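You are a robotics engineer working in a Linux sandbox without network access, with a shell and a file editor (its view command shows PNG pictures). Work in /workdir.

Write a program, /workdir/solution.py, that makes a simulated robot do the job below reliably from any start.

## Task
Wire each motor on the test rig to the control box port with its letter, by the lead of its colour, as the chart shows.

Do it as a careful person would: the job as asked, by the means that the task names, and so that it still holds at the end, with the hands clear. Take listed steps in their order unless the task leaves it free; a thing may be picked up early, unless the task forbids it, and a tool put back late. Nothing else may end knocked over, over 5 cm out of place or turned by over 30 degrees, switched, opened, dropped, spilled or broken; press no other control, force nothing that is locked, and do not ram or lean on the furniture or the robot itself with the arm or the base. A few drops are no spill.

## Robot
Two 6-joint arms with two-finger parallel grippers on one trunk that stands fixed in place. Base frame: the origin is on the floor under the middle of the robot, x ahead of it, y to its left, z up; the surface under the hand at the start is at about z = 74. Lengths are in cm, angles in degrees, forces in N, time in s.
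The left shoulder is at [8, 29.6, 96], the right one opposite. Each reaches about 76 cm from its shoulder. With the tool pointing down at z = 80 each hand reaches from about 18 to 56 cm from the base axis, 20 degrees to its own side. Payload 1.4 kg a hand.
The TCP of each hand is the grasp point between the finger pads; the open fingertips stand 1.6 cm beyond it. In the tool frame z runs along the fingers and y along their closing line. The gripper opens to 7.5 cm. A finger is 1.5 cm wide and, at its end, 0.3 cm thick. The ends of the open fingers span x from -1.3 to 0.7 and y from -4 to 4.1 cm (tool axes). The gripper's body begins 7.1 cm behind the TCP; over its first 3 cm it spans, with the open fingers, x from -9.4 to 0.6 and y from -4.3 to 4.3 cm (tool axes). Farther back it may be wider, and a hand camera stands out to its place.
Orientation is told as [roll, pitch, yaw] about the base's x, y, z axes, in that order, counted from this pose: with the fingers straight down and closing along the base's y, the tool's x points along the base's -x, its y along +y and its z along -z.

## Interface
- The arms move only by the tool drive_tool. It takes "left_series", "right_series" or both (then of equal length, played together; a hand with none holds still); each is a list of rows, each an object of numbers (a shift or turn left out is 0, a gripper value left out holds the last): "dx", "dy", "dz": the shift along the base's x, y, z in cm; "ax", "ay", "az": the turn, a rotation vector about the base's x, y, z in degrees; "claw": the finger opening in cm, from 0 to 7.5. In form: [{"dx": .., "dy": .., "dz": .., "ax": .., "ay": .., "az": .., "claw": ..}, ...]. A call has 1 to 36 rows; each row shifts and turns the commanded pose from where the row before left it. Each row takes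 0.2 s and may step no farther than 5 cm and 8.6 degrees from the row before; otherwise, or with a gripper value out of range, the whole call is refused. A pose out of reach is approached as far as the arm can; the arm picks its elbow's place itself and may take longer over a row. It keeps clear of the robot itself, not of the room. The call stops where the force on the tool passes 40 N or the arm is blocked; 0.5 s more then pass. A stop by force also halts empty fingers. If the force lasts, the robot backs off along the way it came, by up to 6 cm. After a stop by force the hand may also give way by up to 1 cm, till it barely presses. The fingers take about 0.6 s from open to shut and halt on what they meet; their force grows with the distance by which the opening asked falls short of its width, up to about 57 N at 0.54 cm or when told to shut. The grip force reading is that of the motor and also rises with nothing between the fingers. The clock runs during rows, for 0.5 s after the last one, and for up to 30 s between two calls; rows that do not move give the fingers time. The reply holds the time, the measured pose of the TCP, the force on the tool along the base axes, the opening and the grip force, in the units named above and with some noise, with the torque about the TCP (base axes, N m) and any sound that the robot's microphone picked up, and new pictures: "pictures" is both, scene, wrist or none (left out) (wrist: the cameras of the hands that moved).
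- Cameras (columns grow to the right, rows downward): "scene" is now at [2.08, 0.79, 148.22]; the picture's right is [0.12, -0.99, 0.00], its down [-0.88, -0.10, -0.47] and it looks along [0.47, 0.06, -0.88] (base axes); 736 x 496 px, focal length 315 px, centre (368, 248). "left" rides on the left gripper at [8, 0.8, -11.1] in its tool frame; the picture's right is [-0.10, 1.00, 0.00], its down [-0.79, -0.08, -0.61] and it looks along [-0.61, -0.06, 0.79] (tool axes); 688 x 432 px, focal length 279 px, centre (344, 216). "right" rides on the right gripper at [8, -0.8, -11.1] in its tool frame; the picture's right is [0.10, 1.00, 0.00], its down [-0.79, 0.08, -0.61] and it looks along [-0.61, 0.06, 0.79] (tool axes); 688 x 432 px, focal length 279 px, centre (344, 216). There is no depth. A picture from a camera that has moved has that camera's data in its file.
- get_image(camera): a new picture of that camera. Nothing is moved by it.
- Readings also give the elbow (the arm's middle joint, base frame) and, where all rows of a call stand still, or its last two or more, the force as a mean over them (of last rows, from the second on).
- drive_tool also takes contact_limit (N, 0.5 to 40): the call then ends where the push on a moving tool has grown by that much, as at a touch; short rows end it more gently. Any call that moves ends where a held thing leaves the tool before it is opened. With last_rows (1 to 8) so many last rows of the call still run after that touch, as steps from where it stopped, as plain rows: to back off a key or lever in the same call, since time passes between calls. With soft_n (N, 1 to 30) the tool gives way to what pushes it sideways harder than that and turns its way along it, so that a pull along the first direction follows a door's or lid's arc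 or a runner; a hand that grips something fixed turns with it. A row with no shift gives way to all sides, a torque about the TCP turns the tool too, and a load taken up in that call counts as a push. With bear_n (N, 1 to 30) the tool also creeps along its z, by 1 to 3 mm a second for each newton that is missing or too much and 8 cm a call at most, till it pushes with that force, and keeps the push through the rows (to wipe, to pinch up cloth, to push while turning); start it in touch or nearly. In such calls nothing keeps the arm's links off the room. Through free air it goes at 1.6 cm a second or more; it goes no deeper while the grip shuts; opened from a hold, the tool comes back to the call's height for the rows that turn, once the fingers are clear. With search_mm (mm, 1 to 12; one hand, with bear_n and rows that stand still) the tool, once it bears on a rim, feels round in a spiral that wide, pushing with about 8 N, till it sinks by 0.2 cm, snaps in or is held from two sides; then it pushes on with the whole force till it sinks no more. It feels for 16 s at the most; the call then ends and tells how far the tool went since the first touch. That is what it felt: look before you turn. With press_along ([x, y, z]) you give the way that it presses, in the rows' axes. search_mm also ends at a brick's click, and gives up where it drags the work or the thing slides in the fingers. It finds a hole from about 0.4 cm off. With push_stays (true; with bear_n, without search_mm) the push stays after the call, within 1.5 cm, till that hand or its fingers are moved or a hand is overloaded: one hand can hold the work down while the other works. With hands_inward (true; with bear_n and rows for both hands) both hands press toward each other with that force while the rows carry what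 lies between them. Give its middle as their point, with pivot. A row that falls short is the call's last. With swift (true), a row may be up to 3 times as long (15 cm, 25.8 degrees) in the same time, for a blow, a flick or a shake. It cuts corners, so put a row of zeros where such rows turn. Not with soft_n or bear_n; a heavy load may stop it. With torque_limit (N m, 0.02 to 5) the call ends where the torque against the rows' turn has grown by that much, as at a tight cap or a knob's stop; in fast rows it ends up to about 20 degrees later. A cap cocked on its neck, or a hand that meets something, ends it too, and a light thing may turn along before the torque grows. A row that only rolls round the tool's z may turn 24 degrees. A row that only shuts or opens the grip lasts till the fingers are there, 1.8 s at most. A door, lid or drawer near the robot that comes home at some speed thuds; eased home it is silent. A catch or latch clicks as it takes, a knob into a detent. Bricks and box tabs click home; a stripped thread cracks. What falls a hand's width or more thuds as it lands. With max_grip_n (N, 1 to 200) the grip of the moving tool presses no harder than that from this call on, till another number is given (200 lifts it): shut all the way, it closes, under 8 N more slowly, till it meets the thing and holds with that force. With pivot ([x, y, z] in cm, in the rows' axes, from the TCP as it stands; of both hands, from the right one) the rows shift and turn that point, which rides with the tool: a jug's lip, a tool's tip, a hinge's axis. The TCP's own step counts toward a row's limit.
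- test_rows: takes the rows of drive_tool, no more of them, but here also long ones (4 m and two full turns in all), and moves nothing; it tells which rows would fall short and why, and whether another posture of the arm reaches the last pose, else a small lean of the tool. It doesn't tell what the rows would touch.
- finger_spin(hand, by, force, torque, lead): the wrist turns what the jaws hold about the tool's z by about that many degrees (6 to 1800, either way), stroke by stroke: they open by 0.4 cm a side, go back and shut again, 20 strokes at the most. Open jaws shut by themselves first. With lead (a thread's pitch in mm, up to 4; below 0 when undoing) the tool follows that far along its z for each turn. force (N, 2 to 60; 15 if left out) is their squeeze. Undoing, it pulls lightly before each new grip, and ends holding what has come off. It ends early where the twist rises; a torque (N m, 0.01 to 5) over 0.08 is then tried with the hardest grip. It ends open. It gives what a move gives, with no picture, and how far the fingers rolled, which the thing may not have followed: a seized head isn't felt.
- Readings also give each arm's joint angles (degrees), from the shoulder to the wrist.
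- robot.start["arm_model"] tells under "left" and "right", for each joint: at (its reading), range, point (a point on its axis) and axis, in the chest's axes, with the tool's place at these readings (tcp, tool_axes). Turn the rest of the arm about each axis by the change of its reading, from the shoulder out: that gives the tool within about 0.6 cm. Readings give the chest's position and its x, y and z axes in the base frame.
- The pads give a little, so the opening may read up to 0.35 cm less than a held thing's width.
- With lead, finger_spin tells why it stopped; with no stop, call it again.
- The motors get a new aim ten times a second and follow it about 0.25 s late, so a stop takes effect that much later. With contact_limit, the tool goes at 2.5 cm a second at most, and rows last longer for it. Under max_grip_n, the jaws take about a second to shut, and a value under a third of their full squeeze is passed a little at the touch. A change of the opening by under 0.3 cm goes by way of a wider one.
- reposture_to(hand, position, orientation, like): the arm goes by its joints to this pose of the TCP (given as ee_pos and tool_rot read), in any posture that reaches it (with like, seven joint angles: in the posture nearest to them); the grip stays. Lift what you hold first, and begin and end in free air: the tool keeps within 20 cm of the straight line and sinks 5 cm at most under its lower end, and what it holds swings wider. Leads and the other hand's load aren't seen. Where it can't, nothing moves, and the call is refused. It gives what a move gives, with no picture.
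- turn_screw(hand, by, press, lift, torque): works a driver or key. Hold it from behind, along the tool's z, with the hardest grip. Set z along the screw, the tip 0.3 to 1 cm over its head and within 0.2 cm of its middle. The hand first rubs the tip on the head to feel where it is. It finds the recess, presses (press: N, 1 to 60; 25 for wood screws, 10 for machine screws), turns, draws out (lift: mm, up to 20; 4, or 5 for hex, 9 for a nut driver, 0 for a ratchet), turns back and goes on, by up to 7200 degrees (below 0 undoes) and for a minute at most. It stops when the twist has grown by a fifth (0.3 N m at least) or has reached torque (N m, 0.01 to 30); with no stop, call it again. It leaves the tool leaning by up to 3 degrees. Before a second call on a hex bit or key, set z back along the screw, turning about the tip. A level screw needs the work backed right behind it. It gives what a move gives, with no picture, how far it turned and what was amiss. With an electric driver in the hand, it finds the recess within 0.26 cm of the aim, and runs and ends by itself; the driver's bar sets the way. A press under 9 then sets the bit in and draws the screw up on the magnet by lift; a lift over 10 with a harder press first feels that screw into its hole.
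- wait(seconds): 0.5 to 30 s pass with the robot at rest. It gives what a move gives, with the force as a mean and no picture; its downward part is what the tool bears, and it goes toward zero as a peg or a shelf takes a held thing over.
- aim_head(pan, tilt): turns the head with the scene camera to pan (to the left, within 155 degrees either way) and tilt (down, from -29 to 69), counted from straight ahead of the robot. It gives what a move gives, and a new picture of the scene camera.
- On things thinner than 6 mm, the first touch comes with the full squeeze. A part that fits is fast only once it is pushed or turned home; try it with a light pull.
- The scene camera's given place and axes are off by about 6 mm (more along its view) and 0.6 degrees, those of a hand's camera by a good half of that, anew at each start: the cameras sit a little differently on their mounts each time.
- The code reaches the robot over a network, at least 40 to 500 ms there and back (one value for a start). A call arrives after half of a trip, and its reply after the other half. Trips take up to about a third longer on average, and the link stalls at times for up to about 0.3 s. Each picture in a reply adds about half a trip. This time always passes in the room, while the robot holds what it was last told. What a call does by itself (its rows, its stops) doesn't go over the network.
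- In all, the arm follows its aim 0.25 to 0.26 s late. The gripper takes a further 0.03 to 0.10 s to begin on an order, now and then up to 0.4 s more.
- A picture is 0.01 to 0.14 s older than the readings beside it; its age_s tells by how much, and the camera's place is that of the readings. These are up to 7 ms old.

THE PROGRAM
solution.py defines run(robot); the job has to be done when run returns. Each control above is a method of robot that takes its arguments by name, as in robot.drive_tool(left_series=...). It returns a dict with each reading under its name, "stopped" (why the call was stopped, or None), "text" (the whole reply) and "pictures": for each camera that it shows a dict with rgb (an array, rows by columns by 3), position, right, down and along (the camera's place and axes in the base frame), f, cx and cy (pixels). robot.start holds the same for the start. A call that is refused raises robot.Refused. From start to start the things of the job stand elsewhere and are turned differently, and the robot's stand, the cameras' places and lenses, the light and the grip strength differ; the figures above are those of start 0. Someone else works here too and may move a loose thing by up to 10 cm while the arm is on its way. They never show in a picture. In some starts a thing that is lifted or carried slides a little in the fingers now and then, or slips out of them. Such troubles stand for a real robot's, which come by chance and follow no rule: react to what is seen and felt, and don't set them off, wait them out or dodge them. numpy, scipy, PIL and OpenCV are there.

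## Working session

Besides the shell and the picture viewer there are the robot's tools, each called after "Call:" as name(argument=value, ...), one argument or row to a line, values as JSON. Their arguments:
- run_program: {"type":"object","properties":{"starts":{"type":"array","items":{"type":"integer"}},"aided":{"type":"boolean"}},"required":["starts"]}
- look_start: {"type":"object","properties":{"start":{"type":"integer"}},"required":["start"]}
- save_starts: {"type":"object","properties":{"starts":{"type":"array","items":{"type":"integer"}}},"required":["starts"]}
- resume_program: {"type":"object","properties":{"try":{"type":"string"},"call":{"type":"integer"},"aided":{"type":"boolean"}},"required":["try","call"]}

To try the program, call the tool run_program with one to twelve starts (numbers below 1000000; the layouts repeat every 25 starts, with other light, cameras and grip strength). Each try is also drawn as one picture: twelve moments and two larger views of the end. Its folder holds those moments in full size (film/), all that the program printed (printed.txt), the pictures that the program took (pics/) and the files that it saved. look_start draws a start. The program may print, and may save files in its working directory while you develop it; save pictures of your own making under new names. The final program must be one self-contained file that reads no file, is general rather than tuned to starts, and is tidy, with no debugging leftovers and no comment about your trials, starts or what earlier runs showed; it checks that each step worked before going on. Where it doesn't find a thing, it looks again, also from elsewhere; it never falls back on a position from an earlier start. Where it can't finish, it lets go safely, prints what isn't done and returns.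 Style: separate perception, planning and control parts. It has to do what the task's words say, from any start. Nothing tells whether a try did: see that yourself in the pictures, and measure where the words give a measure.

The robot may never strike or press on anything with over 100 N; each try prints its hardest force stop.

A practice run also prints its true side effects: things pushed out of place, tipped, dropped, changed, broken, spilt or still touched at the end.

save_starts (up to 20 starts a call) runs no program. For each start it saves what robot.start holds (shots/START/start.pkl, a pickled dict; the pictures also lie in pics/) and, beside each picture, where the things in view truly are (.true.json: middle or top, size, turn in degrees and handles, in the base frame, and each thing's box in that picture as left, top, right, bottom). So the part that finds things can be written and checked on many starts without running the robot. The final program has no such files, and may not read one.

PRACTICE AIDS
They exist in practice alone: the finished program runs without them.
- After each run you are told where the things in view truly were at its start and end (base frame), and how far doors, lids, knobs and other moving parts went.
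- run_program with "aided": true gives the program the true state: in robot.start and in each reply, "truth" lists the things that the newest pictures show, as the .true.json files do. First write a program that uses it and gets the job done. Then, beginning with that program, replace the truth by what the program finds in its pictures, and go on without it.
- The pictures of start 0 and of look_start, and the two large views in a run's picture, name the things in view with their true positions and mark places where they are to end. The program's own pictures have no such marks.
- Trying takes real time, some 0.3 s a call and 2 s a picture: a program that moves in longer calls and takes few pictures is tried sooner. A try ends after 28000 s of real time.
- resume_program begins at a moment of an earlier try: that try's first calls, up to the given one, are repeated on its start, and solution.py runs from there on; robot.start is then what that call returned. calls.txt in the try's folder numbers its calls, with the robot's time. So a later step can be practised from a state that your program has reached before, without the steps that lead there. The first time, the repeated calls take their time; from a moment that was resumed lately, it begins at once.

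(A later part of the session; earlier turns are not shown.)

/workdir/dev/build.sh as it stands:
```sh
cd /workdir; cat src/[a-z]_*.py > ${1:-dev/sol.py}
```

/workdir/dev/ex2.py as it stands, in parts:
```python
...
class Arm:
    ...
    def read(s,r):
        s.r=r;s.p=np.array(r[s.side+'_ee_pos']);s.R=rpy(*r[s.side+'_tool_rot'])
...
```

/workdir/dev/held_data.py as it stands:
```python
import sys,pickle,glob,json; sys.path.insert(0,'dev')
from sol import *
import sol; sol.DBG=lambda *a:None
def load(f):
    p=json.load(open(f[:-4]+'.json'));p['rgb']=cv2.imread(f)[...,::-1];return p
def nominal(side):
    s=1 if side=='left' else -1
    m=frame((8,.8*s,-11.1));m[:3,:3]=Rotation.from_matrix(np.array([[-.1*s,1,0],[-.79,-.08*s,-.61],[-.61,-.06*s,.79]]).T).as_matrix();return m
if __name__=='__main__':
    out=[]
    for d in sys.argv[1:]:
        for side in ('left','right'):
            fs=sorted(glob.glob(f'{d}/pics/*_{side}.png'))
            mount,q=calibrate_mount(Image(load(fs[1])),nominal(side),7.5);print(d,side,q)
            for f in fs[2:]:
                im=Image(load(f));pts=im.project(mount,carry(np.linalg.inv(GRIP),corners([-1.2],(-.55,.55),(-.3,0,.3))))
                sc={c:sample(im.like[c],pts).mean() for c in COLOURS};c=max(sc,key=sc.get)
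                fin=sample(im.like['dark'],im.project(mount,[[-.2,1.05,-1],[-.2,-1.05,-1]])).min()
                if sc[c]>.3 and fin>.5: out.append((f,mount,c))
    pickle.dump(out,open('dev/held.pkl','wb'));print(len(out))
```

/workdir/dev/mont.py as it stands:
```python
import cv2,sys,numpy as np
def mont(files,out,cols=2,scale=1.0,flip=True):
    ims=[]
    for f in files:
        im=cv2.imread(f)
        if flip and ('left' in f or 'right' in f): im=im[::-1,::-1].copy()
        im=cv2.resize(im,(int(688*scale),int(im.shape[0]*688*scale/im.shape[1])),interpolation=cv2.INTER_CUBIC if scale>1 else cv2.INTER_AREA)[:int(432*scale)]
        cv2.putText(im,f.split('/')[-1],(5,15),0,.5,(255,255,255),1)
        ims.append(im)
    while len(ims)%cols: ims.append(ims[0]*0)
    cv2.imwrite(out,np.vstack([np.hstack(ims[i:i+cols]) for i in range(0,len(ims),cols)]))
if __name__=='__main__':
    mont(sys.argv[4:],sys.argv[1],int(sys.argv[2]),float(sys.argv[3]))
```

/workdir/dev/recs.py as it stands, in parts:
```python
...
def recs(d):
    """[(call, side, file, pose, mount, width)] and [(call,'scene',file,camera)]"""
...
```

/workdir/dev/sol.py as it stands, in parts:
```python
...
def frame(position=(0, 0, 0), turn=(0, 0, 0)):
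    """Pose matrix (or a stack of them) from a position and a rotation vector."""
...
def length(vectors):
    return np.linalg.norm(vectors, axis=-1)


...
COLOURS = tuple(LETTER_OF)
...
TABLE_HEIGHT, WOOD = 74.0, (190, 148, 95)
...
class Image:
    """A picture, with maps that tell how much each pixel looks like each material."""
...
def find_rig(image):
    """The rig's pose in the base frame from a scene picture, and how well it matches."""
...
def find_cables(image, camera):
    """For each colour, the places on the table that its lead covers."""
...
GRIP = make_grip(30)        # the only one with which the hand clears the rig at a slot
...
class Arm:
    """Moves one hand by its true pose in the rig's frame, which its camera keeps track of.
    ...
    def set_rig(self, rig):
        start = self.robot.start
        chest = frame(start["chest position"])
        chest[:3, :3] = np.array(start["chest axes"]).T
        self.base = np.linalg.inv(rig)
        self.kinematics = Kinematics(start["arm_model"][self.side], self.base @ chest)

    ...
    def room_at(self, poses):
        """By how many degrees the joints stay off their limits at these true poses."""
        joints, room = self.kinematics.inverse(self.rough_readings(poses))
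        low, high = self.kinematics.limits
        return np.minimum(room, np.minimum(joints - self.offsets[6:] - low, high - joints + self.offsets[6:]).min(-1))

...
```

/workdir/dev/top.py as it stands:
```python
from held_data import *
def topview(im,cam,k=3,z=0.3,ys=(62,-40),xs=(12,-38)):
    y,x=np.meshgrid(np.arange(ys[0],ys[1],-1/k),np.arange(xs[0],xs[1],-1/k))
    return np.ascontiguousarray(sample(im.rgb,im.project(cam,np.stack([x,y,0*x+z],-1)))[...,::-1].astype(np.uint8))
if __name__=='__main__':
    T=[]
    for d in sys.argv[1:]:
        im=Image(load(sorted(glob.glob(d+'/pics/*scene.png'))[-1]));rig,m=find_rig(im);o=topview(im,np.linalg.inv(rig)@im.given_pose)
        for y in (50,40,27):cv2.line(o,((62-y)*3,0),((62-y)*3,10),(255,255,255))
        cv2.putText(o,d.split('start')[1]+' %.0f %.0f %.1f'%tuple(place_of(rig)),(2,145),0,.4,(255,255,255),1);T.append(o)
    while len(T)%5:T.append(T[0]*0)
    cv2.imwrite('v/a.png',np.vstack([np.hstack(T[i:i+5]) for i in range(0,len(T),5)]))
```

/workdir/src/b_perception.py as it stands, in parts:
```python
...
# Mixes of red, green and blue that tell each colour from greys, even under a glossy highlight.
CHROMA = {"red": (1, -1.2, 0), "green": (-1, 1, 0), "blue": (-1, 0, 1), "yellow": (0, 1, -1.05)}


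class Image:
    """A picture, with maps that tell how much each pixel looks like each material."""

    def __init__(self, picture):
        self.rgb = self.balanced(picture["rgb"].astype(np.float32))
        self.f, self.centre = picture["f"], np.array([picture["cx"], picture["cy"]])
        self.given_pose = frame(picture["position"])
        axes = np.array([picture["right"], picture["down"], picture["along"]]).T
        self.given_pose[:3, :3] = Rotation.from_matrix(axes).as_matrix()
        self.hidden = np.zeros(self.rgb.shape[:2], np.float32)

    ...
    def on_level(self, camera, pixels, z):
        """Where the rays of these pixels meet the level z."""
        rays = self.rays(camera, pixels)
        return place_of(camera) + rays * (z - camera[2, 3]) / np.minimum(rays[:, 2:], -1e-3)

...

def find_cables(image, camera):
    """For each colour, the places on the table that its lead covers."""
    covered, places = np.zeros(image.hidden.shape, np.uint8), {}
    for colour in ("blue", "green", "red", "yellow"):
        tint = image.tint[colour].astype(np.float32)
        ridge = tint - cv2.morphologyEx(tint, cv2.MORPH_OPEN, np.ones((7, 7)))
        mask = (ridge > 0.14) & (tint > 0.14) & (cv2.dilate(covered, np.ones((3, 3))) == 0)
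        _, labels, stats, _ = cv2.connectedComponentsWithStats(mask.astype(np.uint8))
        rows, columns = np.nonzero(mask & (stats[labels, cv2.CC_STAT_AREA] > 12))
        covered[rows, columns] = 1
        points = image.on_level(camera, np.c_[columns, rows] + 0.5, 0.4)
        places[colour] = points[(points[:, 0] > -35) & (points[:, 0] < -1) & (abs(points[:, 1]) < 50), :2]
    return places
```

View /workdir/v/a.png

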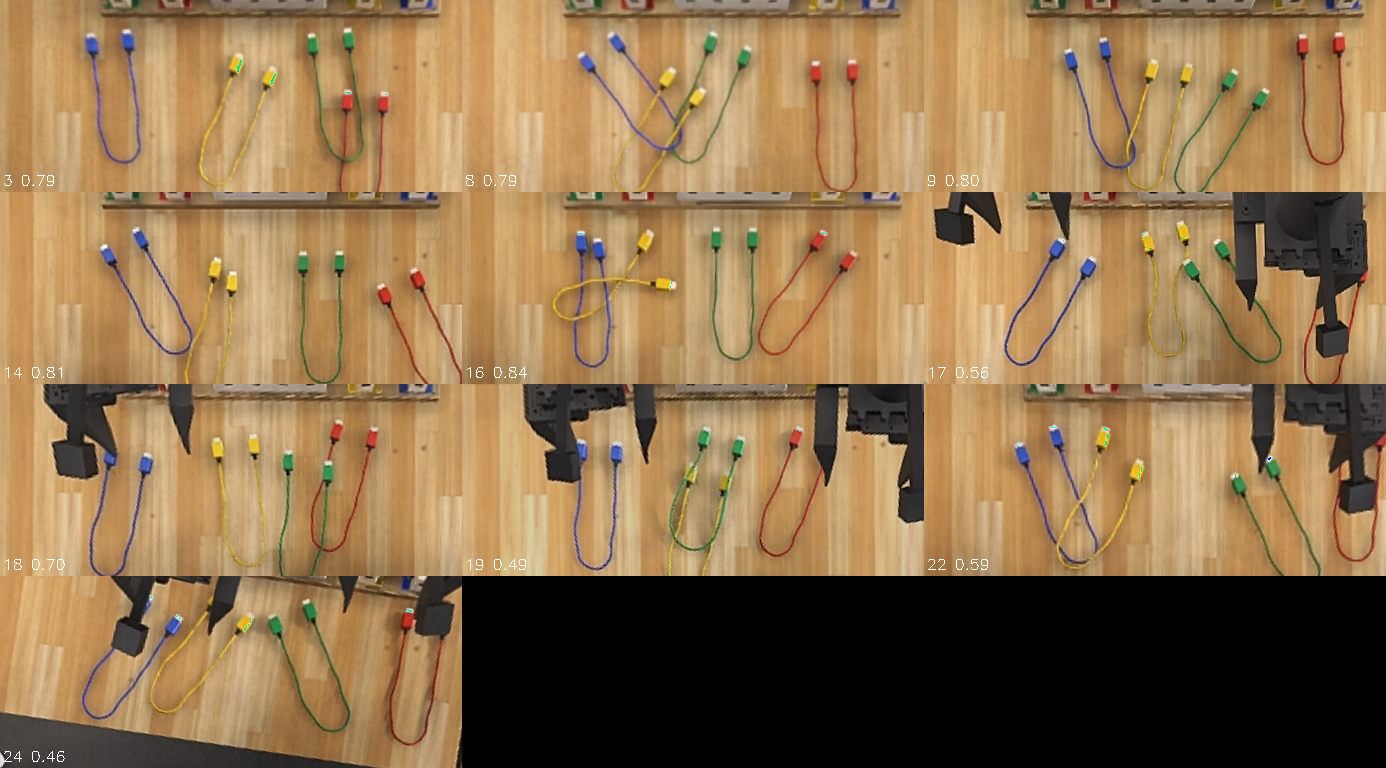

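```bash
cd /workdir; cat > dev/seq.py <<'E'
from recs import *
from top import topview
import re
d=sys.argv[1];lo,hi=(int(a) for a in sys.argv[2:4]) if len(sys.argv)>3 else (0,9999)
k=float(sys.argv[4]) if len(sys.argv)>4 else 3.4;T=[]
for r in recs(d):
    if r[1]=='scene' and lo<=r[0]<=hi:
        p=load(r[2]);im=Image(p);im.rgb=np.clip(im.rgb,0,255)
        o=topview(im,r[3],k=k,ys=(58,-36),xs=(6,-32));cv2.putText(o,str(r[0]),(2,o.shape[0]-4),0,.45,(255,255,255),1);T.append(o)
n=int(1400//T[0].shape[1])
while len(T)%n:T.append(T[0]*0)
cv2.imwrite('v/a.png',np.vstack([np.hstack(T[i:i+n]) for i in range(0,len(T),n)]))
E
python3 dev/seq.py runs/014_start8 0 260 3.7; python3 dev/lg.py runs/014_start8 | cut -c1-170 | grep -v before | head -40
```

```text
== runs/014_start8

#8 bL (-9,24,36)>(-7,40,0)
#15 bL (-3,20,17)>(-12,34,80)
#22 gL (-12,6,-52)>slot1 | al0.08,-0.04,0.11 h0.07,-0.06,-2 T0.14,-0.1,0.27 P7:-0.15,0.07,-0.27 | al0.06,-0.01,0.04 h0.04,-0.05,-2 T0.22,-0.1,-0.13 P7:0.36,-0.05,0.05 P15
#43 gL (-5,6,-70)>slot0 | al0.08,-0.,-0.06 h0.09,-0.05,-1 T0.05,0.03,-0.18 P7:0.44,0.03,-0. P15:0.87,0.03,0. SNAP
#55 rL (-10,-14,3)>(-10,-2,0)
#62 rR (-10,-20,-24)>(-7,-8,0)
#69 rL (-10,-2,13)>slot0 | al-0.07,0.05,-0.02 h0.21,-0.07,-1 T0.1,0.12,-0.24 P7:-0.02,0.2,-0.39 | al0.08,-0.01,-0.02 h0.2,-0.06,-1 T0.09,-0.03,0.01 P7:0.36,-0.08,0.01 P15
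#89 rL (-7,-7,-52)>slot1 | al0.08,-0.02,0.02 h0.08,0.01,-2 T0.15,-0.05,0.02 P7:0.41,-0.04,0.01 P15:0.91,-0.06,0.01 SNAP
#101 yL (-14,13,-58)>(-10,-6,0)
#108 yL (-3,14,-7)>(-7,0,0) lag [1.17 -0.39 -0.14 -0.94 -2.35 0.1] [] call 110 down [1.06 -0.36 -0.05] lag [-3.01 0.61 0.12 0.94 6.77 0.53] [] call 114 SETBACK the left a
#117 rL (-4,-3,-47)>slot0 lag [-0.21 0.46 -1.11 1.11 0.58 0.64] [] call 119 down [-0.29 0.56 -0.02] lag [0.91 -1.25 1.24 -0.48 -3.04 -0.99] [] call 123 SETBACK the red pl
#127 rL (-7,16,8)>slot0 | al-0.06,-0.01,-0.01 h0.01,-0.07,-0 T0.09,-0.03,-0.2 P7:0.56,-0.09,0.04 P15:1.05,-0.13,0.06 SNAP
#141 bL steep (-17,22,117) sk-12>(-7,8,-25) lag [0.78 0.09 0.83 1.2 -0.76 0.17] [] call 148
#149 yR (-8,-7,-33)>slot1 | al0.08,0.05,-0.05 h0.21,-0.11,-2 T0.13,0.08,0.07 P7:0.46,0.04,0.08 P15:0.9,0.11,0.09 SNAP
#162 yL reversed (-2,-3,-151) sk-25>(-12,-9,80) SETBACK the yellow plug can't be reached this way call 163
#165 yR reversed (-2,-3,-148) sk-25>(-12,-9,-80) SETBACK the yellow plug can't be reached this way call 166
#168 bL (-17,19,70)>(-13,15,25)
#175 yL reversed (-2,-3,-147) sk-25>(-12,-9,80) SETBACK the yellow plug can't be reached this way call 176
#178 bL (-8,11,24)>(-13,-8,-25) onside
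#186 bL (-13,16,52)>slot0 | al-0.03,-0.,0.06 h0.22,-0.,-1 T0.07,-0.08,0.05 P7:0.25,-0.25,0.1 P15:0.8,-0.11,0.05 SNAP
#200 bR (-15,-6,-55)>slot1 down [-0.11 -0.17 -0.44] width 1.09 lag [1.14 0.57 1.87 4.45 -0.52 -2.22] [] call 208
#209 bR (-15,-6,-59) sk12>slot1 onside width 1.25 SETBACK the fingers don't hold the blue plug call 213
#216 bR (-16,-5,-60)>slot1 onside SETBACK the blue plug can't be reached this way call 217
#219 bL (-16,-5,-60)>(-13,-15,0) width 1.09 lag [0.71 0.07 1.28 2.04 1.84 1.68] [] call 225
#226 bL (-16,-5,-57)>(-13,-15,0) width 1.09 lag [0.93 -0.44 1.5 -1.9 -2.99 0.53] [] call 230 lag [0.73 -0.41 0.77 1.36 -1.67 -1.64] [] call 232
#233 bL (-16,-6,-76)>(-13,-15,0) width 1.68 SETBACK the fingers don't hold the blue plug call 238
#241 bR (-16,-6,-76) sk25>slot1 onside width 1.01 lag [0.73 0.28 1.13 2.44 0.26 -1.01] [] call 249
#250 bR leaning back (-17,-6,-64)>(-13,-26,0) width 1.09 lag [0.73 0.28 1.28 2.9 0.64 0.28] [] call 259
#260 bR leaning back (-17,-6,-67)>(-13,-26,0) width 1.09 lag [0.64 0.32 1.27 2.61 0.84 0.28] [] call 268
#269 bR leaning back (-17,-6,-68)>(-13,-26,0) SETBACK the blue plug can't be reached this way call 270
#272 bR (-17,-6,-69) sk25>slot1 onside width 1.09 lag [0.7 0.36 1.21 2.34 0.26 -1.14] [] call 278
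#279 bR (-17,-6,-77) sk25>slot1 onside down [-0.02 -0.22 -0.38] width 1.13 lag [-3.39 -17.65 8.21 -15.53 10.54 17.22] ["right hand out of reach, approached as far as the 
#289 bR steep (-16,-6,-63)>(-10,-27,0) width 1.09 lag [0.59 0.18 0.96 2.72 0.16 -0.51] [] call 295
#296 bR steep (-16,-6,-61)>(-10,-27,0) width 1.09 lag [0.59 0.19 1.04 2.62 0.25 -0.44] [] call 302
#303 bR steep (-16,-6,-58)>(-10,-27,0) onside SETBACK the blue plug can't be reached this way call 304
 end: r11 g11 b10(-16,-6,-58) y01(-2,-4,-52) call 306
```

View /workdir/v/a.png

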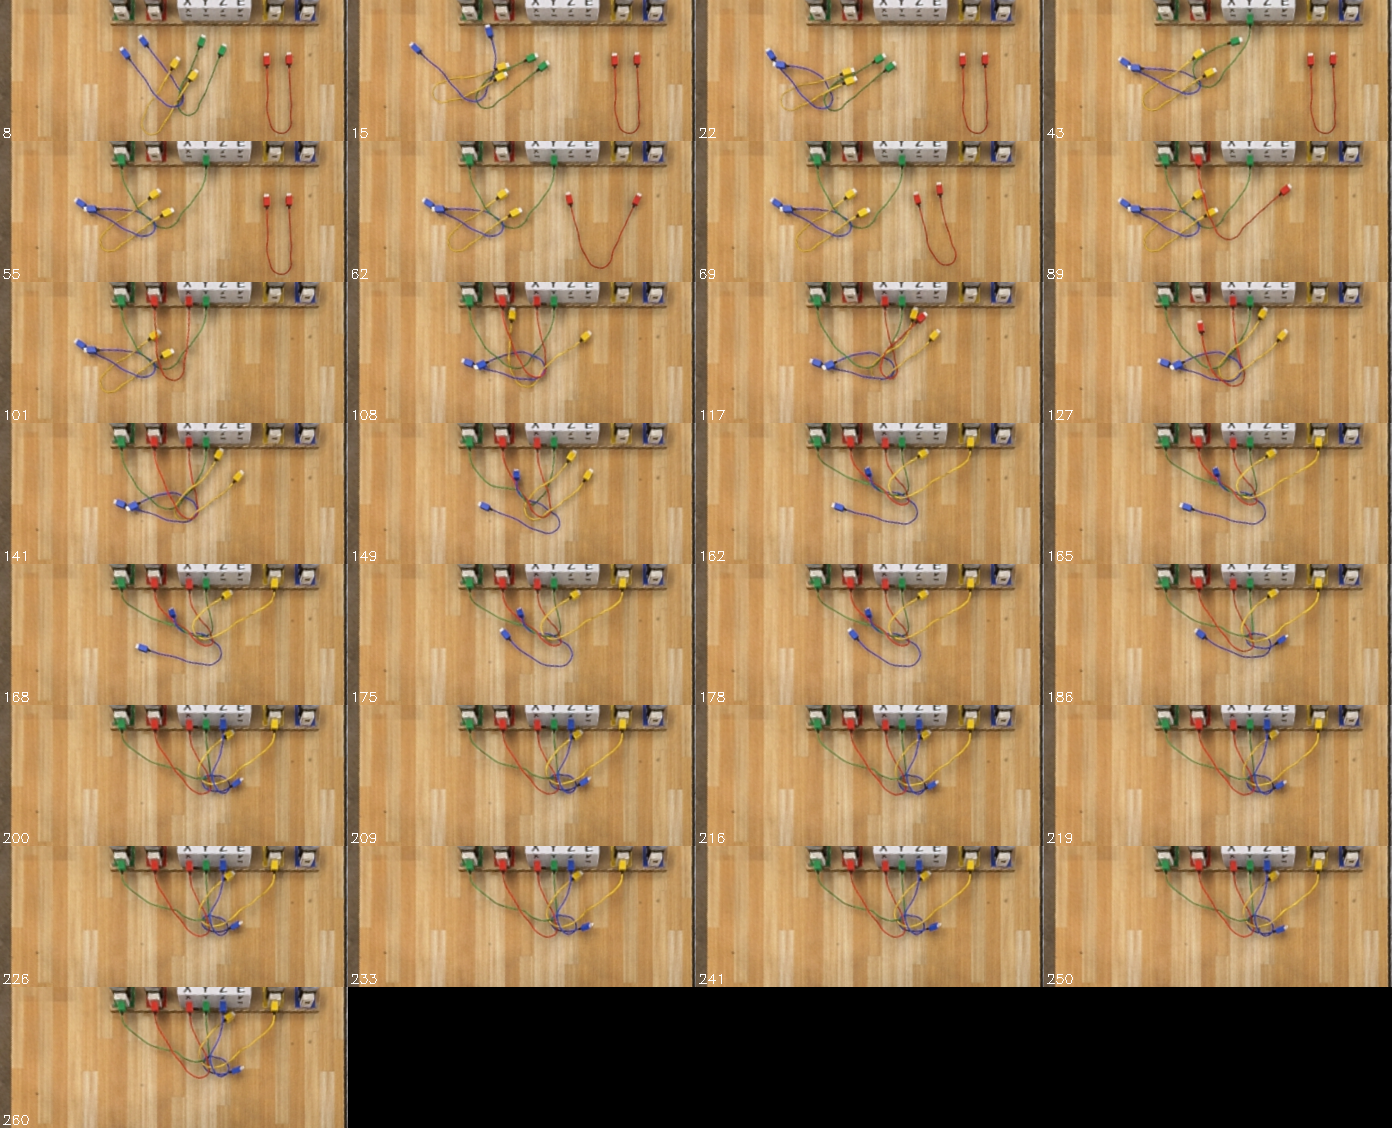

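```bash
cd /workdir; cat > dev/t11.py <<'E'
from top import *
T=[]
for f,ys in (('runs/014_start8/pics/010_scene.png',(28,-4)),('runs/014_start8/pics/019_scene.png',(30,-2)),(sorted(glob.glob('runs/009_start16/pics/*scene.png'))[-1],(32,0)),('shots/19/pics/000_scene.png',(22,-10)),('shots/22/pics/000_scene.png',(34,2)),('shots/18/pics/000_scene.png',(8,-24))):
    im=Image(load(f));im.rgb=np.clip(im.rgb,0,255);rig,m=find_rig(im);T.append(topview(im,np.linalg.inv(rig)@im.given_pose,k=14,ys=ys,xs=(-2,-32)))
cv2.imwrite('v/a.png',np.vstack([np.hstack(T[i:i+3]) for i in range(0,len(T),3)]))
E
ls runs/014_start8/pics | grep png | head -12 | tr '\n' ' '; python3 dev/t11.py; python3 - <<'E'
import json
for s in (8,16,19,22):
    t=json.load(open(f'/workdir/shots/{s}/pics/000_scene.true.json'))
    t=t if isinstance(t,list) else t.get('things',t)
    print(s,[(x['name'],x.get('middle',x.get('top')),x.get('turned',x.get('turn'))) for x in t if 'plug' in x['name'] or 'lead' in x['name']])
E
```

```text
000_left.png 000_right.png 000_scene.png 004_scene.png 005_left.png 008_right.png 011_scene.png 012_left.png 020_scene.png 021_left.png 029_scene.png 030_left.png 8 [('blue motor lead', None, None), ('blue plug', None, None), ('blue plug', None, None), ('yellow motor lead', None, None), ('yellow plug', None, None), ('yellow plug', None, None), ('green motor lead', None, None), ('green plug', None, None), ('green plug', None, None), ('red motor lead', None, None), ('red plug', None, None), ('red plug', None, None)]
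16 [('blue motor lead', None, None), ('blue plug', None, None), ('blue plug', None, None), ('yellow motor lead', None, None), ('yellow plug', None, None), ('yellow plug', None, None), ('green motor lead', None, None), ('green plug', None, None), ('green plug', None, None), ('red motor lead', None, None), ('red plug', None, None), ('red plug', None, None)]
19 [('blue motor lead', None, None), ('blue plug', None, None), ('blue plug', None, None), ('yellow motor lead', None, None), ('yellow plug', None, None), ('yellow plug', None, None), ('green motor lead', None, None), ('green plug', None, None), ('green plug', None, None), ('red motor lead', None, None), ('red plug', None, None), ('red plug', None, None)]
22 [('blue motor lead', None, None), ('blue plug', None, None), ('blue plug', None, None), ('yellow motor lead', None, None), ('yellow plug', None, None), ('yellow plug', None, None), ('green motor lead', None, None), ('green plug', None, None), ('green plug', None, None), ('red motor lead', None, None), ('red plug', None, None), ('red plug', None, None)]Traceback (most recent call last):
  File "/workdir/dev/t11.py", line 4, in <module>
    im=Image(load(f));im.rgb=np.clip(im.rgb,0,255);rig,m=find_rig(im);T.append(topview(im,np.linalg.inv(rig)@im.given_pose,k=14,ys=ys,xs=(-2,-32)))
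             ~~~~^^^
  File "/workdir/dev/held_data.py", line 5, in load
    p=json.load(open(f[:-4]+'.json'));p['rgb']=cv2.imread(f)[...,::-1];return p
                ~~~~^^^^^^^^^^^^^^^^
FileNotFoundError: [Errno 2] No such file or directory: 'runs/014_start8/pics/010_scene.json'
```

View /workdir/v/a.png

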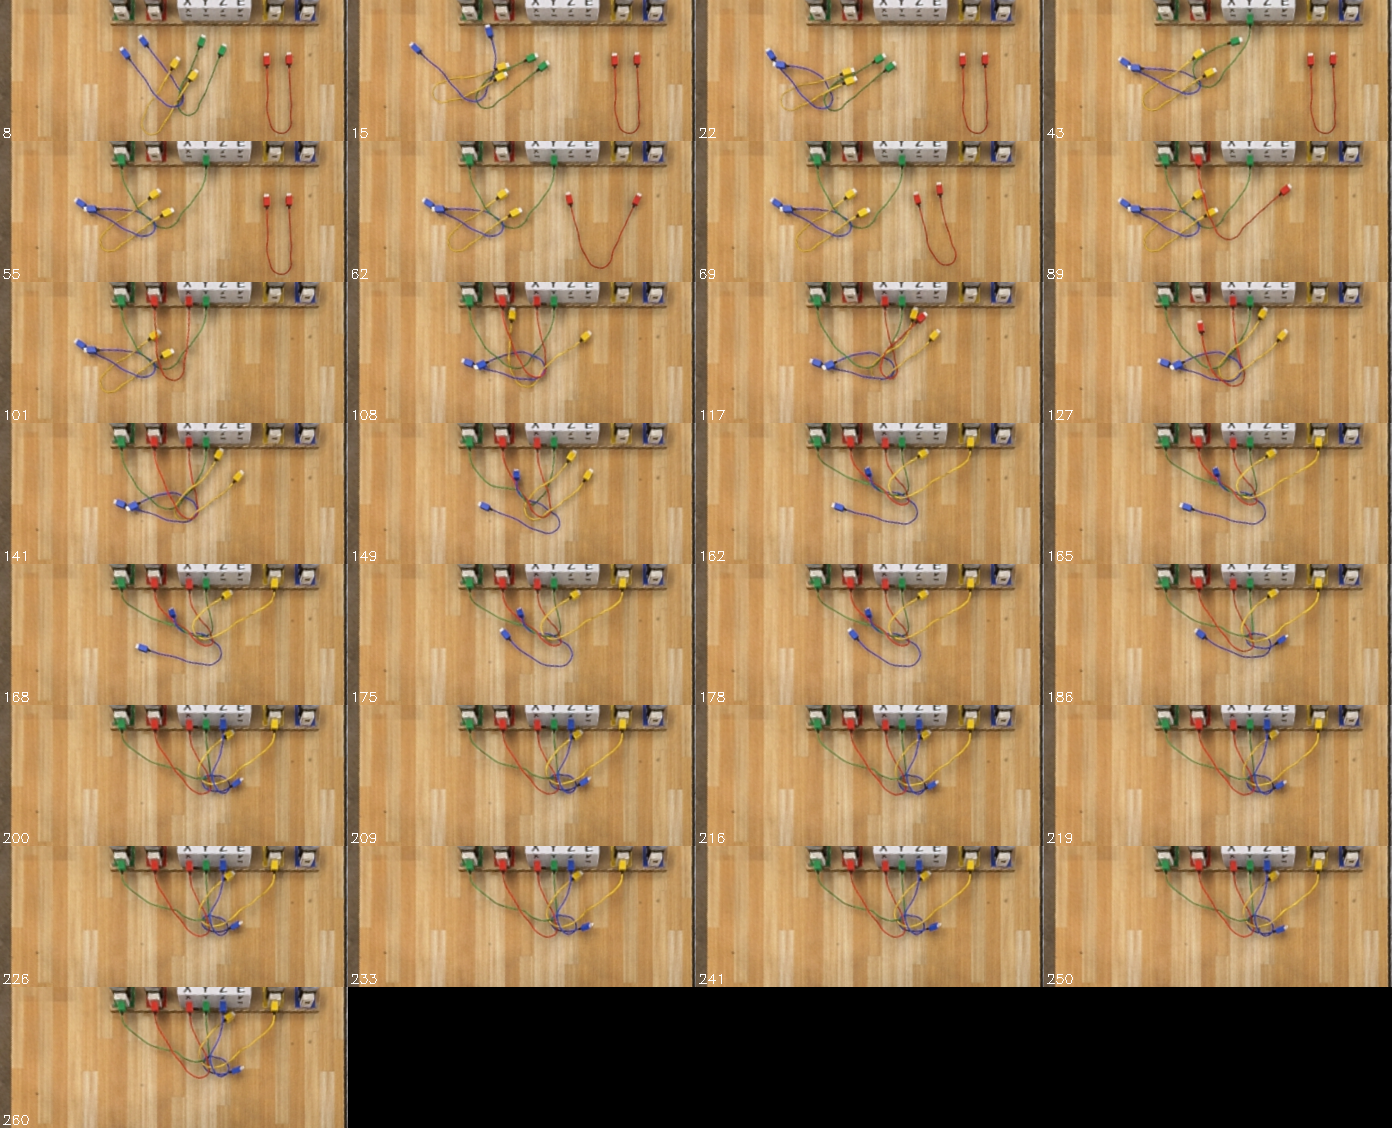

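```bash
cd /workdir; sed -i 's/010_scene/011_scene/;s/019_scene/020_scene/' dev/t11.py; python3 dev/t11.py && echo ok; python3 - <<'E'
import json
t=json.load(open(f'/workdir/shots/19/pics/000_scene.true.json'))
t=t if isinstance(t,list) else t.get('things',t)
for x in t:
    if 'yellow' in x['name'] and 'motor' not in x['name'] or 'lead' in x['name'] and 'yellow' in x['name']: print(x)
E
```

```text
ok
{'name': 'yellow motor lead', 'centre': [27.1, 9.9, 74.3], 'corners': [[36.8, 10.5, 74.6], [20.6, 13.5, 74.2], [19.4, 9.9, 74.2], [35.3, 4.7, 74.6]], 'top_z': 74.6, 'box': [351, 254, 401, 315]}
{'name': 'yellow plug', 'centre': [38.8, 10.0, 74.6], 'size': [1.6, 1.2, 4.2], 'yaw': -105.0, 'tilt': 90, 'foot_top_z': [74.0, 75.2], 'box': [382, 242, 392, 254]}
{'name': 'yellow plug', 'centre': [37.3, 4.2, 74.6], 'size': [1.6, 1.2, 4.2], 'yaw': -105.0, 'tilt': 90, 'foot_top_z': [74.0, 75.2], 'box': [400, 253, 409, 266]}
```

View /workdir/v/a.png

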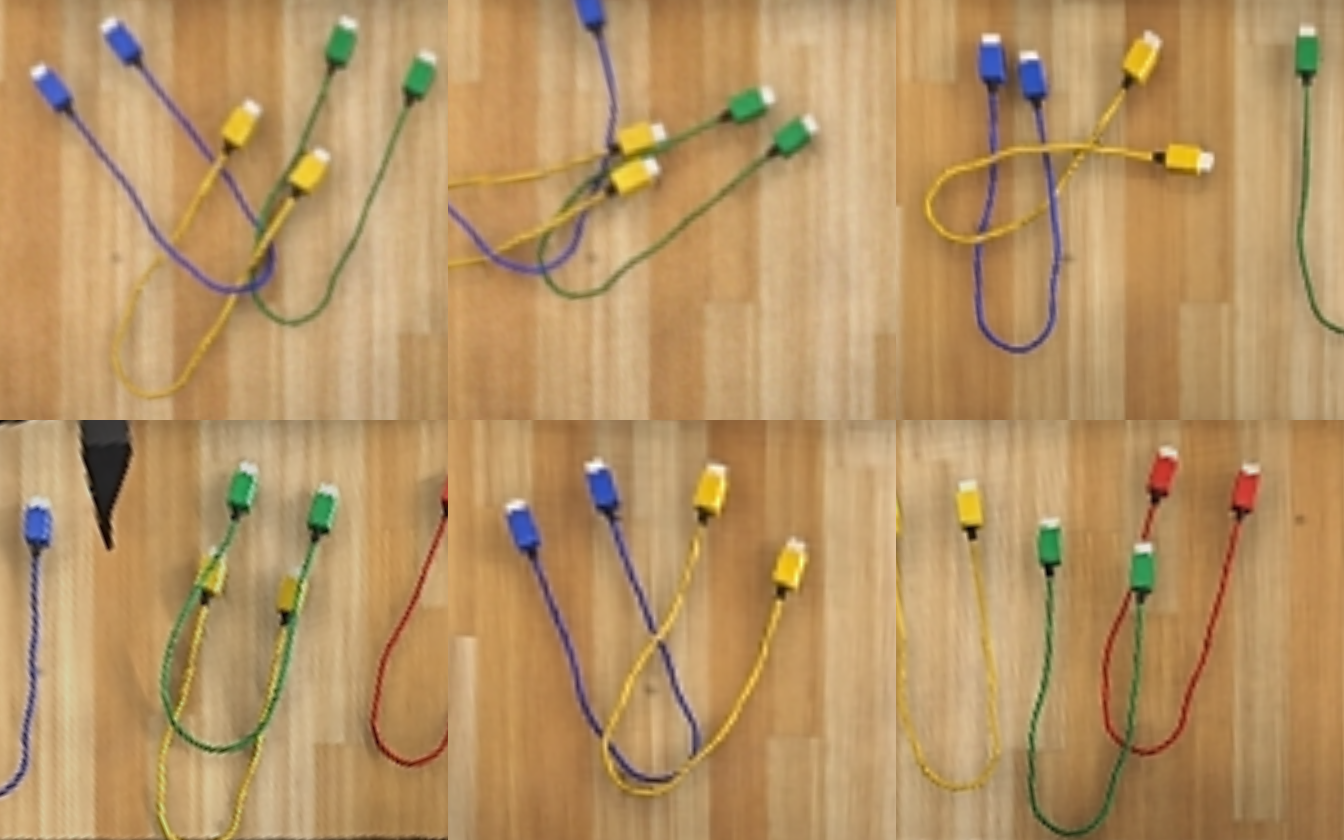

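```bash
cd /workdir; grep -n "call 155" -A 12 runs/014_start1/log.txt | cut -c1-200; sed -n 146,160p runs/014_start1/calls.txt | tr '\n' ';'; cat runs/014_start1/printed.txt | head -20; P=runs/014_start1/pics; python3 dev/mont.py v/a.png 2 1.0 $P/187_left.png $P/191_left.png
```

```text
172:survey r11 g11 b00(-8,42,4)(-10,36,2) y00(-8,31,3)(-10,26,2) call 155
173-plan yellow None 7.33
174-MOVE yellow left usual [-10.21  25.62] 2 0 -> [-10.  12.] 0 slot None
175-look left [-11.61  25.36   4.75] [ 0.12 -0.11  0.1  -0.13  0.18  0.27] 130 214 call 156
176-plug [-9.81 25.38  0.63] 1 False [ 0.4  -0.23  0.   -0.   -0.   -0.61]
177-stopped stopped in row 6 (left hand): the force on the tool passed its limit at 40 N (the readings are from  call 157
178-SETBACK the left arm fell short call 157
179-survey r11 g11 b00(-8,42,4)(-10,36,2) y00(-8,31,3)(-10,26,2) call 159
180-plan yellow None 7.98
181-MOVE yellow left steep [-10.21  25.62] 2 0 -> [-10.  12.] 0 slot None
182-look left [-11.43  25.38   5.08] [-0.03 -0.05  0.12  0.11  0.05  0.2 ] 86 156 call 160
183-plug [-9.9  25.33  0.63] 1 False [ 0.31 -0.29  0.   -0.   -0.   -0.65]
184-down [-0.03 -0.04 -0.25]
146 335.6 s drive_tool;147 336.7 s drive_tool;148 337.7 s drive_tool;149 338.7 s drive_tool;150 340.1 s drive_tool;151 343.0 s drive_tool;152 348.2 s drive_tool;153 349.2 s drive_tool;154 353.2 s drive_tool;155 353.2 s get_image;156 356.5 s drive_tool;157 358.4 s drive_tool;158 361.6 s drive_tool;159 361.7 s get_image;160 364.9 s drive_tool;Trying anew: the left arm fell short.
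Trying anew: the left arm fell short.
Trying anew: the rig is not seen.
Trying anew: the rig is not seen.
Not done, as no plug is found within reach. Still to be plugged in: blue.
```

View /workdir/v/a.png

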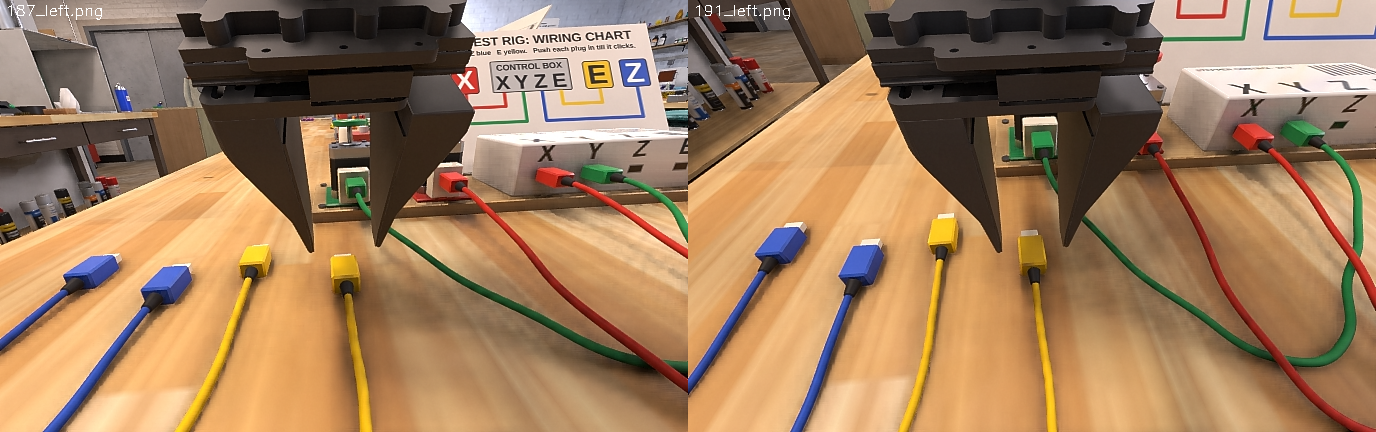

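```bash
cd /workdir; cat dev/t6.py | head -30; cat > dev/t12.py <<'E'
from held_data import *
class R: pass
for s,rigp in ((8,(48,-13,74)),(8,(54,9,74))):
    r=R();r.start=pickle.load(open(f'shots/{s}/start.pkl','rb'))
    for side in('left','right'):
        a=Arm(r,side);a.set_rig(frame(rigp))
        print(side,rigp,'y=',list(range(-28,49,8)))
        for x,z,h in ((-18,41,0),(-9,41,0),(-9,41,90),(-9,41,-90),(-9,18,70),(-9,18,-70)):
            P=frame(np.array([(x,y,z) for y in range(-28,49,8)],float),h*Z)@GRIP
            print('  ',x,z,h,a.room_at(P).round().astype(int))
E
python3 dev/t12.py
```

```text
from held_data import *
import time
def cable(a,b):
    pa,pb=carry(a,[-2.2*X])[0],carry(b,[-2.2*X])[0];t=np.linspace(0,1,120)[:,None]
    for k in np.arange(3,30,.5):
        c=(1-t)**3*pa+3*t*(1-t)**2*(pa-k*a[:3,0])+3*t*t*(1-t)*(pb-k*b[:3,0])+t**3*pb
        if length(np.diff(c,axis=0)).sum()>34: break
    return c[:,:2]
for d in sys.argv[1:]:
    st=pickle.load(open('shots/%s/start.pkl'%d.split('start')[1],'rb'))
    fs=sorted(glob.glob(d+'/pics/*scene.png'));pic=load(fs[1])
    class Rb:
        start=st
        def get_image(s,camera): return {'pictures':{'scene':pic}}
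    sol.REC=lambda *a:None
    job=Job(Rb());im=Image(pic);job.rig,m=find_rig(im);motors=motor_places(im,np.linalg.inv(job.rig)@im.given_pose)
    for colour,letter in LETTER_OF.items(): job.leads.append(Lead(colour,tuple(sorted((motors[colour],PORT_Y[letter]),reverse=True)),[False,False],[],None))
    for a in job.arms.values(): a.set_rig(job.rig)
    P=Planner(job.arms);job.survey()
    t=time.time();n=0;txt=''
    while n<40:
        m=P.next_move(job.leads)
        if m is None: break
        n+=1;l=[l for l in job.leads if l.colour==m.colour][0];l.loose=[p for p in l.loose if p is not m.plug]
        if m.slot is None: l.loose.append(m.spot);l.loose.sort(key=lambda p:-p[1,3])
        else: l.seated[m.slot]=True
        l.cable=cable(*(l.loose+[seat_pose(y) for y,s in zip(l.slots,l.seated) if s]))
        g=[k for k,v in GRIPS.items() if v is m.grip][0]
        txt+=f"{m.colour[0]}{m.side[0].upper()}{'' if g=='usual' else g}{m.plug[1,3]:.0f}>"+(f"({m.spot[0,3]:.0f},{m.spot[1,3]:.0f}{'' if abs(yaw_of(m.spot))<1 else ',%.0f'%yaw_of(m.spot)}) " if m.slot is None else f"[{l.slots[m.slot]:.0f}] ")
    print(d,place_of(job.rig).round(),n,all(l.done for l in job.leads),round((time.time()-t)/n,2),txt)
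left (48, -13, 74) y= [-28, -20, -12, -4, 4, 12, 20, 28, 36, 44]
   -18 41 0 [-1 -1 -1 -1 -1 -1 -1 -1 -1 -1]
   -9 41 0 [-1 -1 -1 -1 -1 -1 -1 -1 -1 -1]
   -9 41 90 [-1 -1 -1 -1 -1 -1 -1 -1 -1 -1]
   -9 41 -90 [-1 -1 -1 -1 -1 -1 -1 -1 -1 -1]
   -9 18 70 [-1 -1 -1 -1 -1 -1 -1 11 21 31]
   -9 18 -70 [-1 -1 -1  4 42 47 47 44 37 28]
right (48, -13, 74) y= [-28, -20, -12, -4, 4, 12, 20, 28, 36, 44]
   -18 41 0 [-1 -1 -1 -1 -1 -1 -1 -1 -1 -1]
   -9 41 0 [-1 -1 -1 -1 -1 -1 -1 -1 -1 -1]
   -9 41 90 [-1 -1 -1 -1 -1 -1 -1 -1 -1 -1]
   -9 41 -90 [-1 -1 -1 -1 -1 -1 -1 -1 -1 -1]
   -9 18 70 [16 26 35 42 47 48 44 18 -1 -1]
   -9 18 -70 [41 33 24 14  3 -1 -1 -1 -1 -1]
left (54, 9, 74) y= [-28, -20, -12, -4, 4, 12, 20, 28, 36, 44]
   -18 41 0 [-1 -1 -1 -1 -1 -1  0 -1 -1 -1]
   -9 41 0 [-1 -1 -1 -1 -1 -1 -1 -1 -1 -1]
   -9 41 90 [-1 -1 -1 -1 -1 -1 -1 -1 -1 -1]
   -9 41 -90 [-1 -1 -1 -1 -1 -1 -1 -1 -1 -1]
   -9 18 70 [-1 -1 -1 -1  4 16 26 34 39 42]
   -9 18 -70 [-1  8 39 42 40 35 28 19  7 -1]
right (54, 9, 74) y= [-28, -20, -12, -4, 4, 12, 20, 28, 36, 44]
   -18 41 0 [-1 -1 -1 -1 -1 -1 -1 -1 -1 -1]
   -9 41 0 [-1 -1 -1 -1 -1 -1 -1 -1 -1 -1]
   -9 41 90 [-1 -1 -1 -1 -1 -1 -1 -1 -1 -1]
   -9 41 -90 [-1 -1 -1 -1 -1 -1 -1 -1 -1 -1]
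   -9 18 70 [37 41 41 33 -1 -1 -1 -1 -1 -1]
   -9 18 -70 [13  0 -1 -1 -1 -1 -1 -1 -1 -1]
```

```bash
cd /workdir; cat > dev/t12.py <<'E'
from held_data import *
class R: pass
r=R();r.start=pickle.load(open(f'shots/8/start.pkl','rb'))
a=Arm(r,'left');a.set_rig(frame((51,0,74)));print(a.kinematics.limits,a.kinematics.home)
print('y=',list(range(-20,57,8)))
for z in (42,32,24):
  for pitch in (0,25,50):
    for h in (0,60,90,-60,-90):
        P=frame(np.array([(-9,y,z) for y in range(-20,57,8)],float),h*Z)@frame(turn=-pitch*Y)@GRIP
        v=a.room_at(P).round().astype(int)
        if (v>0).any():print('  ',z,pitch,h,v)
E
python3 dev/t12.py
```

```text
[[-148.    -88.     28.77  -88.      2.   -118.  ]
 [ 173.    118.    175.     88.    178.    118.  ]] [29.66 13.84 87.71 79.27 90.35 29.77]
y= [-20, -12, -4, 4, 12, 20, 28, 36, 44, 52]
   42 25 0 [-1 -1 -1 23 31 36 37 37 34 28]
   42 25 60 [-1 -1 -1 -1 -1 -1 -1  5 21 30]
   42 25 -60 [-1 -1 24 32 26 14 -1 -1 -1 -1]
   42 50 0 [-1 24 29 35 45 56 53 54 52 40]
   42 50 60 [-1 -1 -1 -1 -1 -1 -1 14 28 44]
   42 50 90 [-1 -1 -1 -1 -1 -1 -1 -1 -1 11]
   42 50 -60 [41 60 63 51 36 21  9 -1 -1 -1]
   42 50 -90 [20 34 25 15 -1 -1 -1 -1 -1 -1]
   32 0 0 [-1 -1 -1  9 18 22 24 23 20 14]
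   32 0 60 [-1 -1 -1 -1 -1 -1  0  8 14 16]
   32 0 -60 [-1 -1 -1 15 15 11  4 -1 -1 -1]
   32 25 0 [-1 -1 39 49 55 58 58 59 57 52]
   32 25 60 [-1 -1 -1 -1 -1 -1 10 30 45 54]
   32 25 90 [-1 -1 -1 -1 -1 -1 -1 -1  1 19]
   32 25 -60 [14 43 59 57 50 38 20 -1 -1 -1]
   32 25 -90 [-1 19 35 26 11 -1 -1 -1 -1 -1]
   32 50 0 [19 24 29 35 40 33 29 30 36 40]
   32 50 60 [-1 -1 -1 -1 -1 -1  7 14 28 44]
   32 50 90 [-1 -1 -1 -1 -1 -1 -1 -1 -1 11]
   32 50 -60 [63 66 54 47 36 21  9 -1 -1 -1]
   32 50 -90 [41 34 25 15  8 -1 -1 -1 -1 -1]
   24 0 0 [-1 -1 19 31 37 41 42 42 39 34]
   24 0 60 [-1 -1 -1 -1 -1 10 20 27 33 36]
   24 0 90 [-1 -1 -1 -1 -1 -1 -1  7 15 19]
   24 0 -60 [-1 -1 32 36 35 31 24 15  5 -1]
   24 0 -90 [-1 -1 16 20 17 11  3 -1 -1 -1]
   24 25 0 [-1 32 46 51 53 44 40 42 48 54]
   24 25 60 [-1 -1 -1 -1 -1  8 29 38 47 57]
   24 25 90 [-1 -1 -1 -1 -1 -1 -1  0 20 36]
   24 25 -60 [39 61 70 61 52 42 35 18 -1 -1]
   24 25 -90 [18 44 43 38 29 10 -1 -1 -1 -1]
   24 50 0 [21 24 29 35 27 18 14 15 22 34]
   24 50 60 [-1 -1 -1 -1 -1 -1  8 14 28 32]
   24 50 90 [-1 -1 -1 -1 -1 -1 -1 -1  3 11]
   24 50 -60 [55 50 43 35 31 21  9 -1 -1 -1]
   24 50 -90 [41 34 25 15  8 -1 -1 -1 -1 -1]
```

```bash
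cd /workdir; cat > dev/t13.py <<'E'
from top import *
T=[];BGR=dict(red=(0,0,255),green=(0,200,0),blue=(255,60,0),yellow=(0,255,255))
k=4.5
fs=[sorted(glob.glob(d+'/pics/*scene.png'))[-1] for d in ('runs/013_start3','runs/013_start8','runs/013_start9','runs/009_start14','runs/009_start16','runs/013_start10')]
fs+=[sorted(glob.glob(d+'/pics/*scene.png'))[i] for d,i in (('runs/014_start8',4),('runs/014_start8',16),('runs/014_start1',8),('runs/014_start1',20),('runs/014_start0',14),('runs/014_start3',22))]
for f in fs:
    im=Image(load(f));rig,m=find_rig(im);cam=np.linalg.inv(rig)@im.given_pose;C=find_cables(im,cam);im.rgb=np.clip(im.rgb,0,255)
    o=(topview(im,cam,k=k,ys=(56,-36),xs=(2,-36))*.35).astype(np.uint8)
    for c,p in C.items():
        for x,y in p: cv2.circle(o,(int((56-y)*k),int((2-x)*k)),0,BGR[c],-1)
    T.append(o)
cv2.imwrite('v/a.png',np.vstack([np.hstack(T[i:i+3]) for i in range(0,len(T),3)]))
E
python3 dev/t13.py
```

```text
(no output)
```

View /workdir/v/a.png

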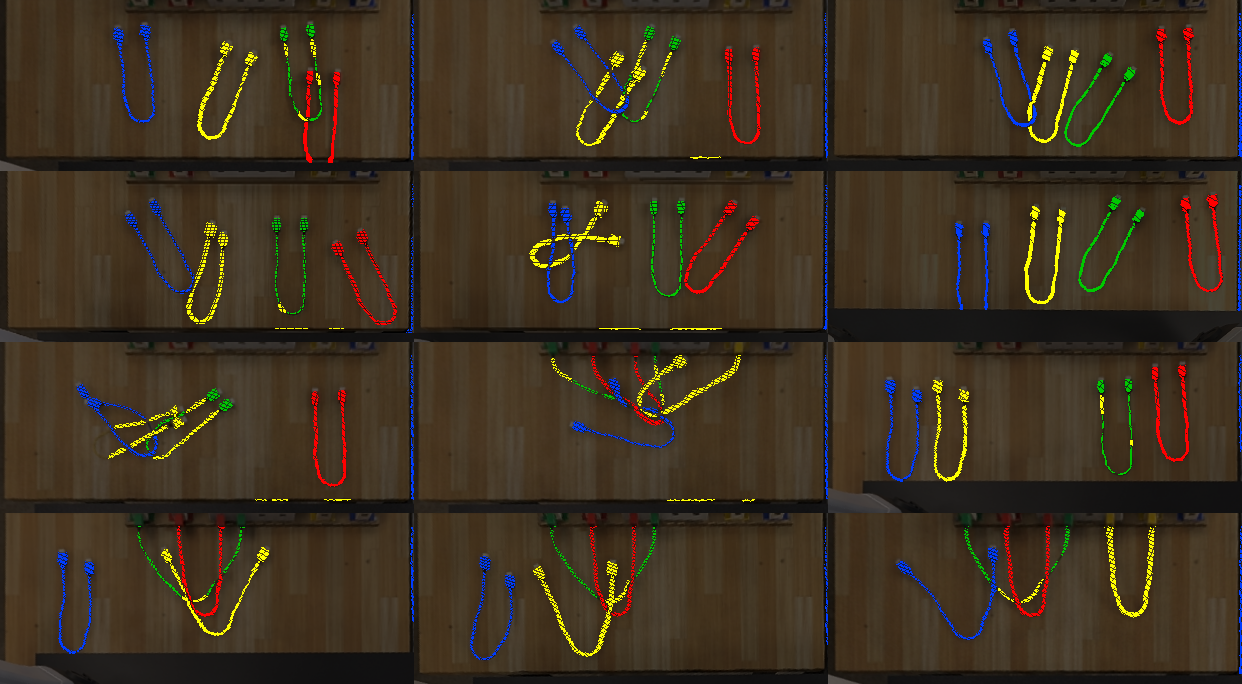

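```bash
cd /workdir; python3 - <<'E'
s=open('src/b_perception.py').read()
i=s.index('def find_cables')
s=s[:i]+'''def find_cables(image, camera):
    """For each colour, the places on the table that its lead covers.

    A cable is thinner than the picture's blur, so it is told by the way in which it tints the wood."""
    hue = -np.diff(np.log(cv2.GaussianBlur(image.rgb, (0, 0), 0.7) + 8), axis=2)
    ground = -np.diff(np.log(cv2.medianBlur(np.clip(image.rgb, 0, 255).astype(np.uint8), 13) + 8.0), axis=2)
    on_wood = cv2.erode(np.uint8(length(ground + np.diff(np.log(np.add(WOOD, 8)))) < 0.25), np.ones((5, 5)))
    tints = (hue - ground) @ np.array([CABLE_TINT[colour] for colour in COLOURS]).T
    places = {}
    for index, colour in enumerate(COLOURS):
        tint = tints[..., index] * on_wood * (tints.argmax(2) == index)
        _, labels, stats, _ = cv2.connectedComponentsWithStats(np.uint8(tint > 0.09))
        sound = np.isin(labels, labels[tint > 0.16]) & (stats[labels, cv2.CC_STAT_AREA] > 12)
        rows, columns = np.nonzero(sound & (tint > 0.6 * cv2.dilate(tint, np.ones((3, 3)))))
        points = image.on_level(camera, np.c_[columns, rows] + 0.5, 0.4)
        places[colour] = points[(points[:, 0] > -40) & (points[:, 0] < -1) & (abs(points[:, 1]) < 60), :2]
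    return places


'''
s=s.replace('''

class Image:''','''
# How each colour shifts the wood's logarithms of red over green and of green over blue.
CABLE_TINT = {"red": (1, 0), "green": (-0.95, 0.3), "blue": (-0.4, -0.92), "yellow": (0, 1)}


class Image:''',1).replace('(0, 1, -1.05)}\n\n# How','(0, 1, -1.05)}\n# How')
open('src/b_perception.py','w').write(s)
E
sh dev/build.sh; python3 dev/t13.py
```

```text
(no output)
```

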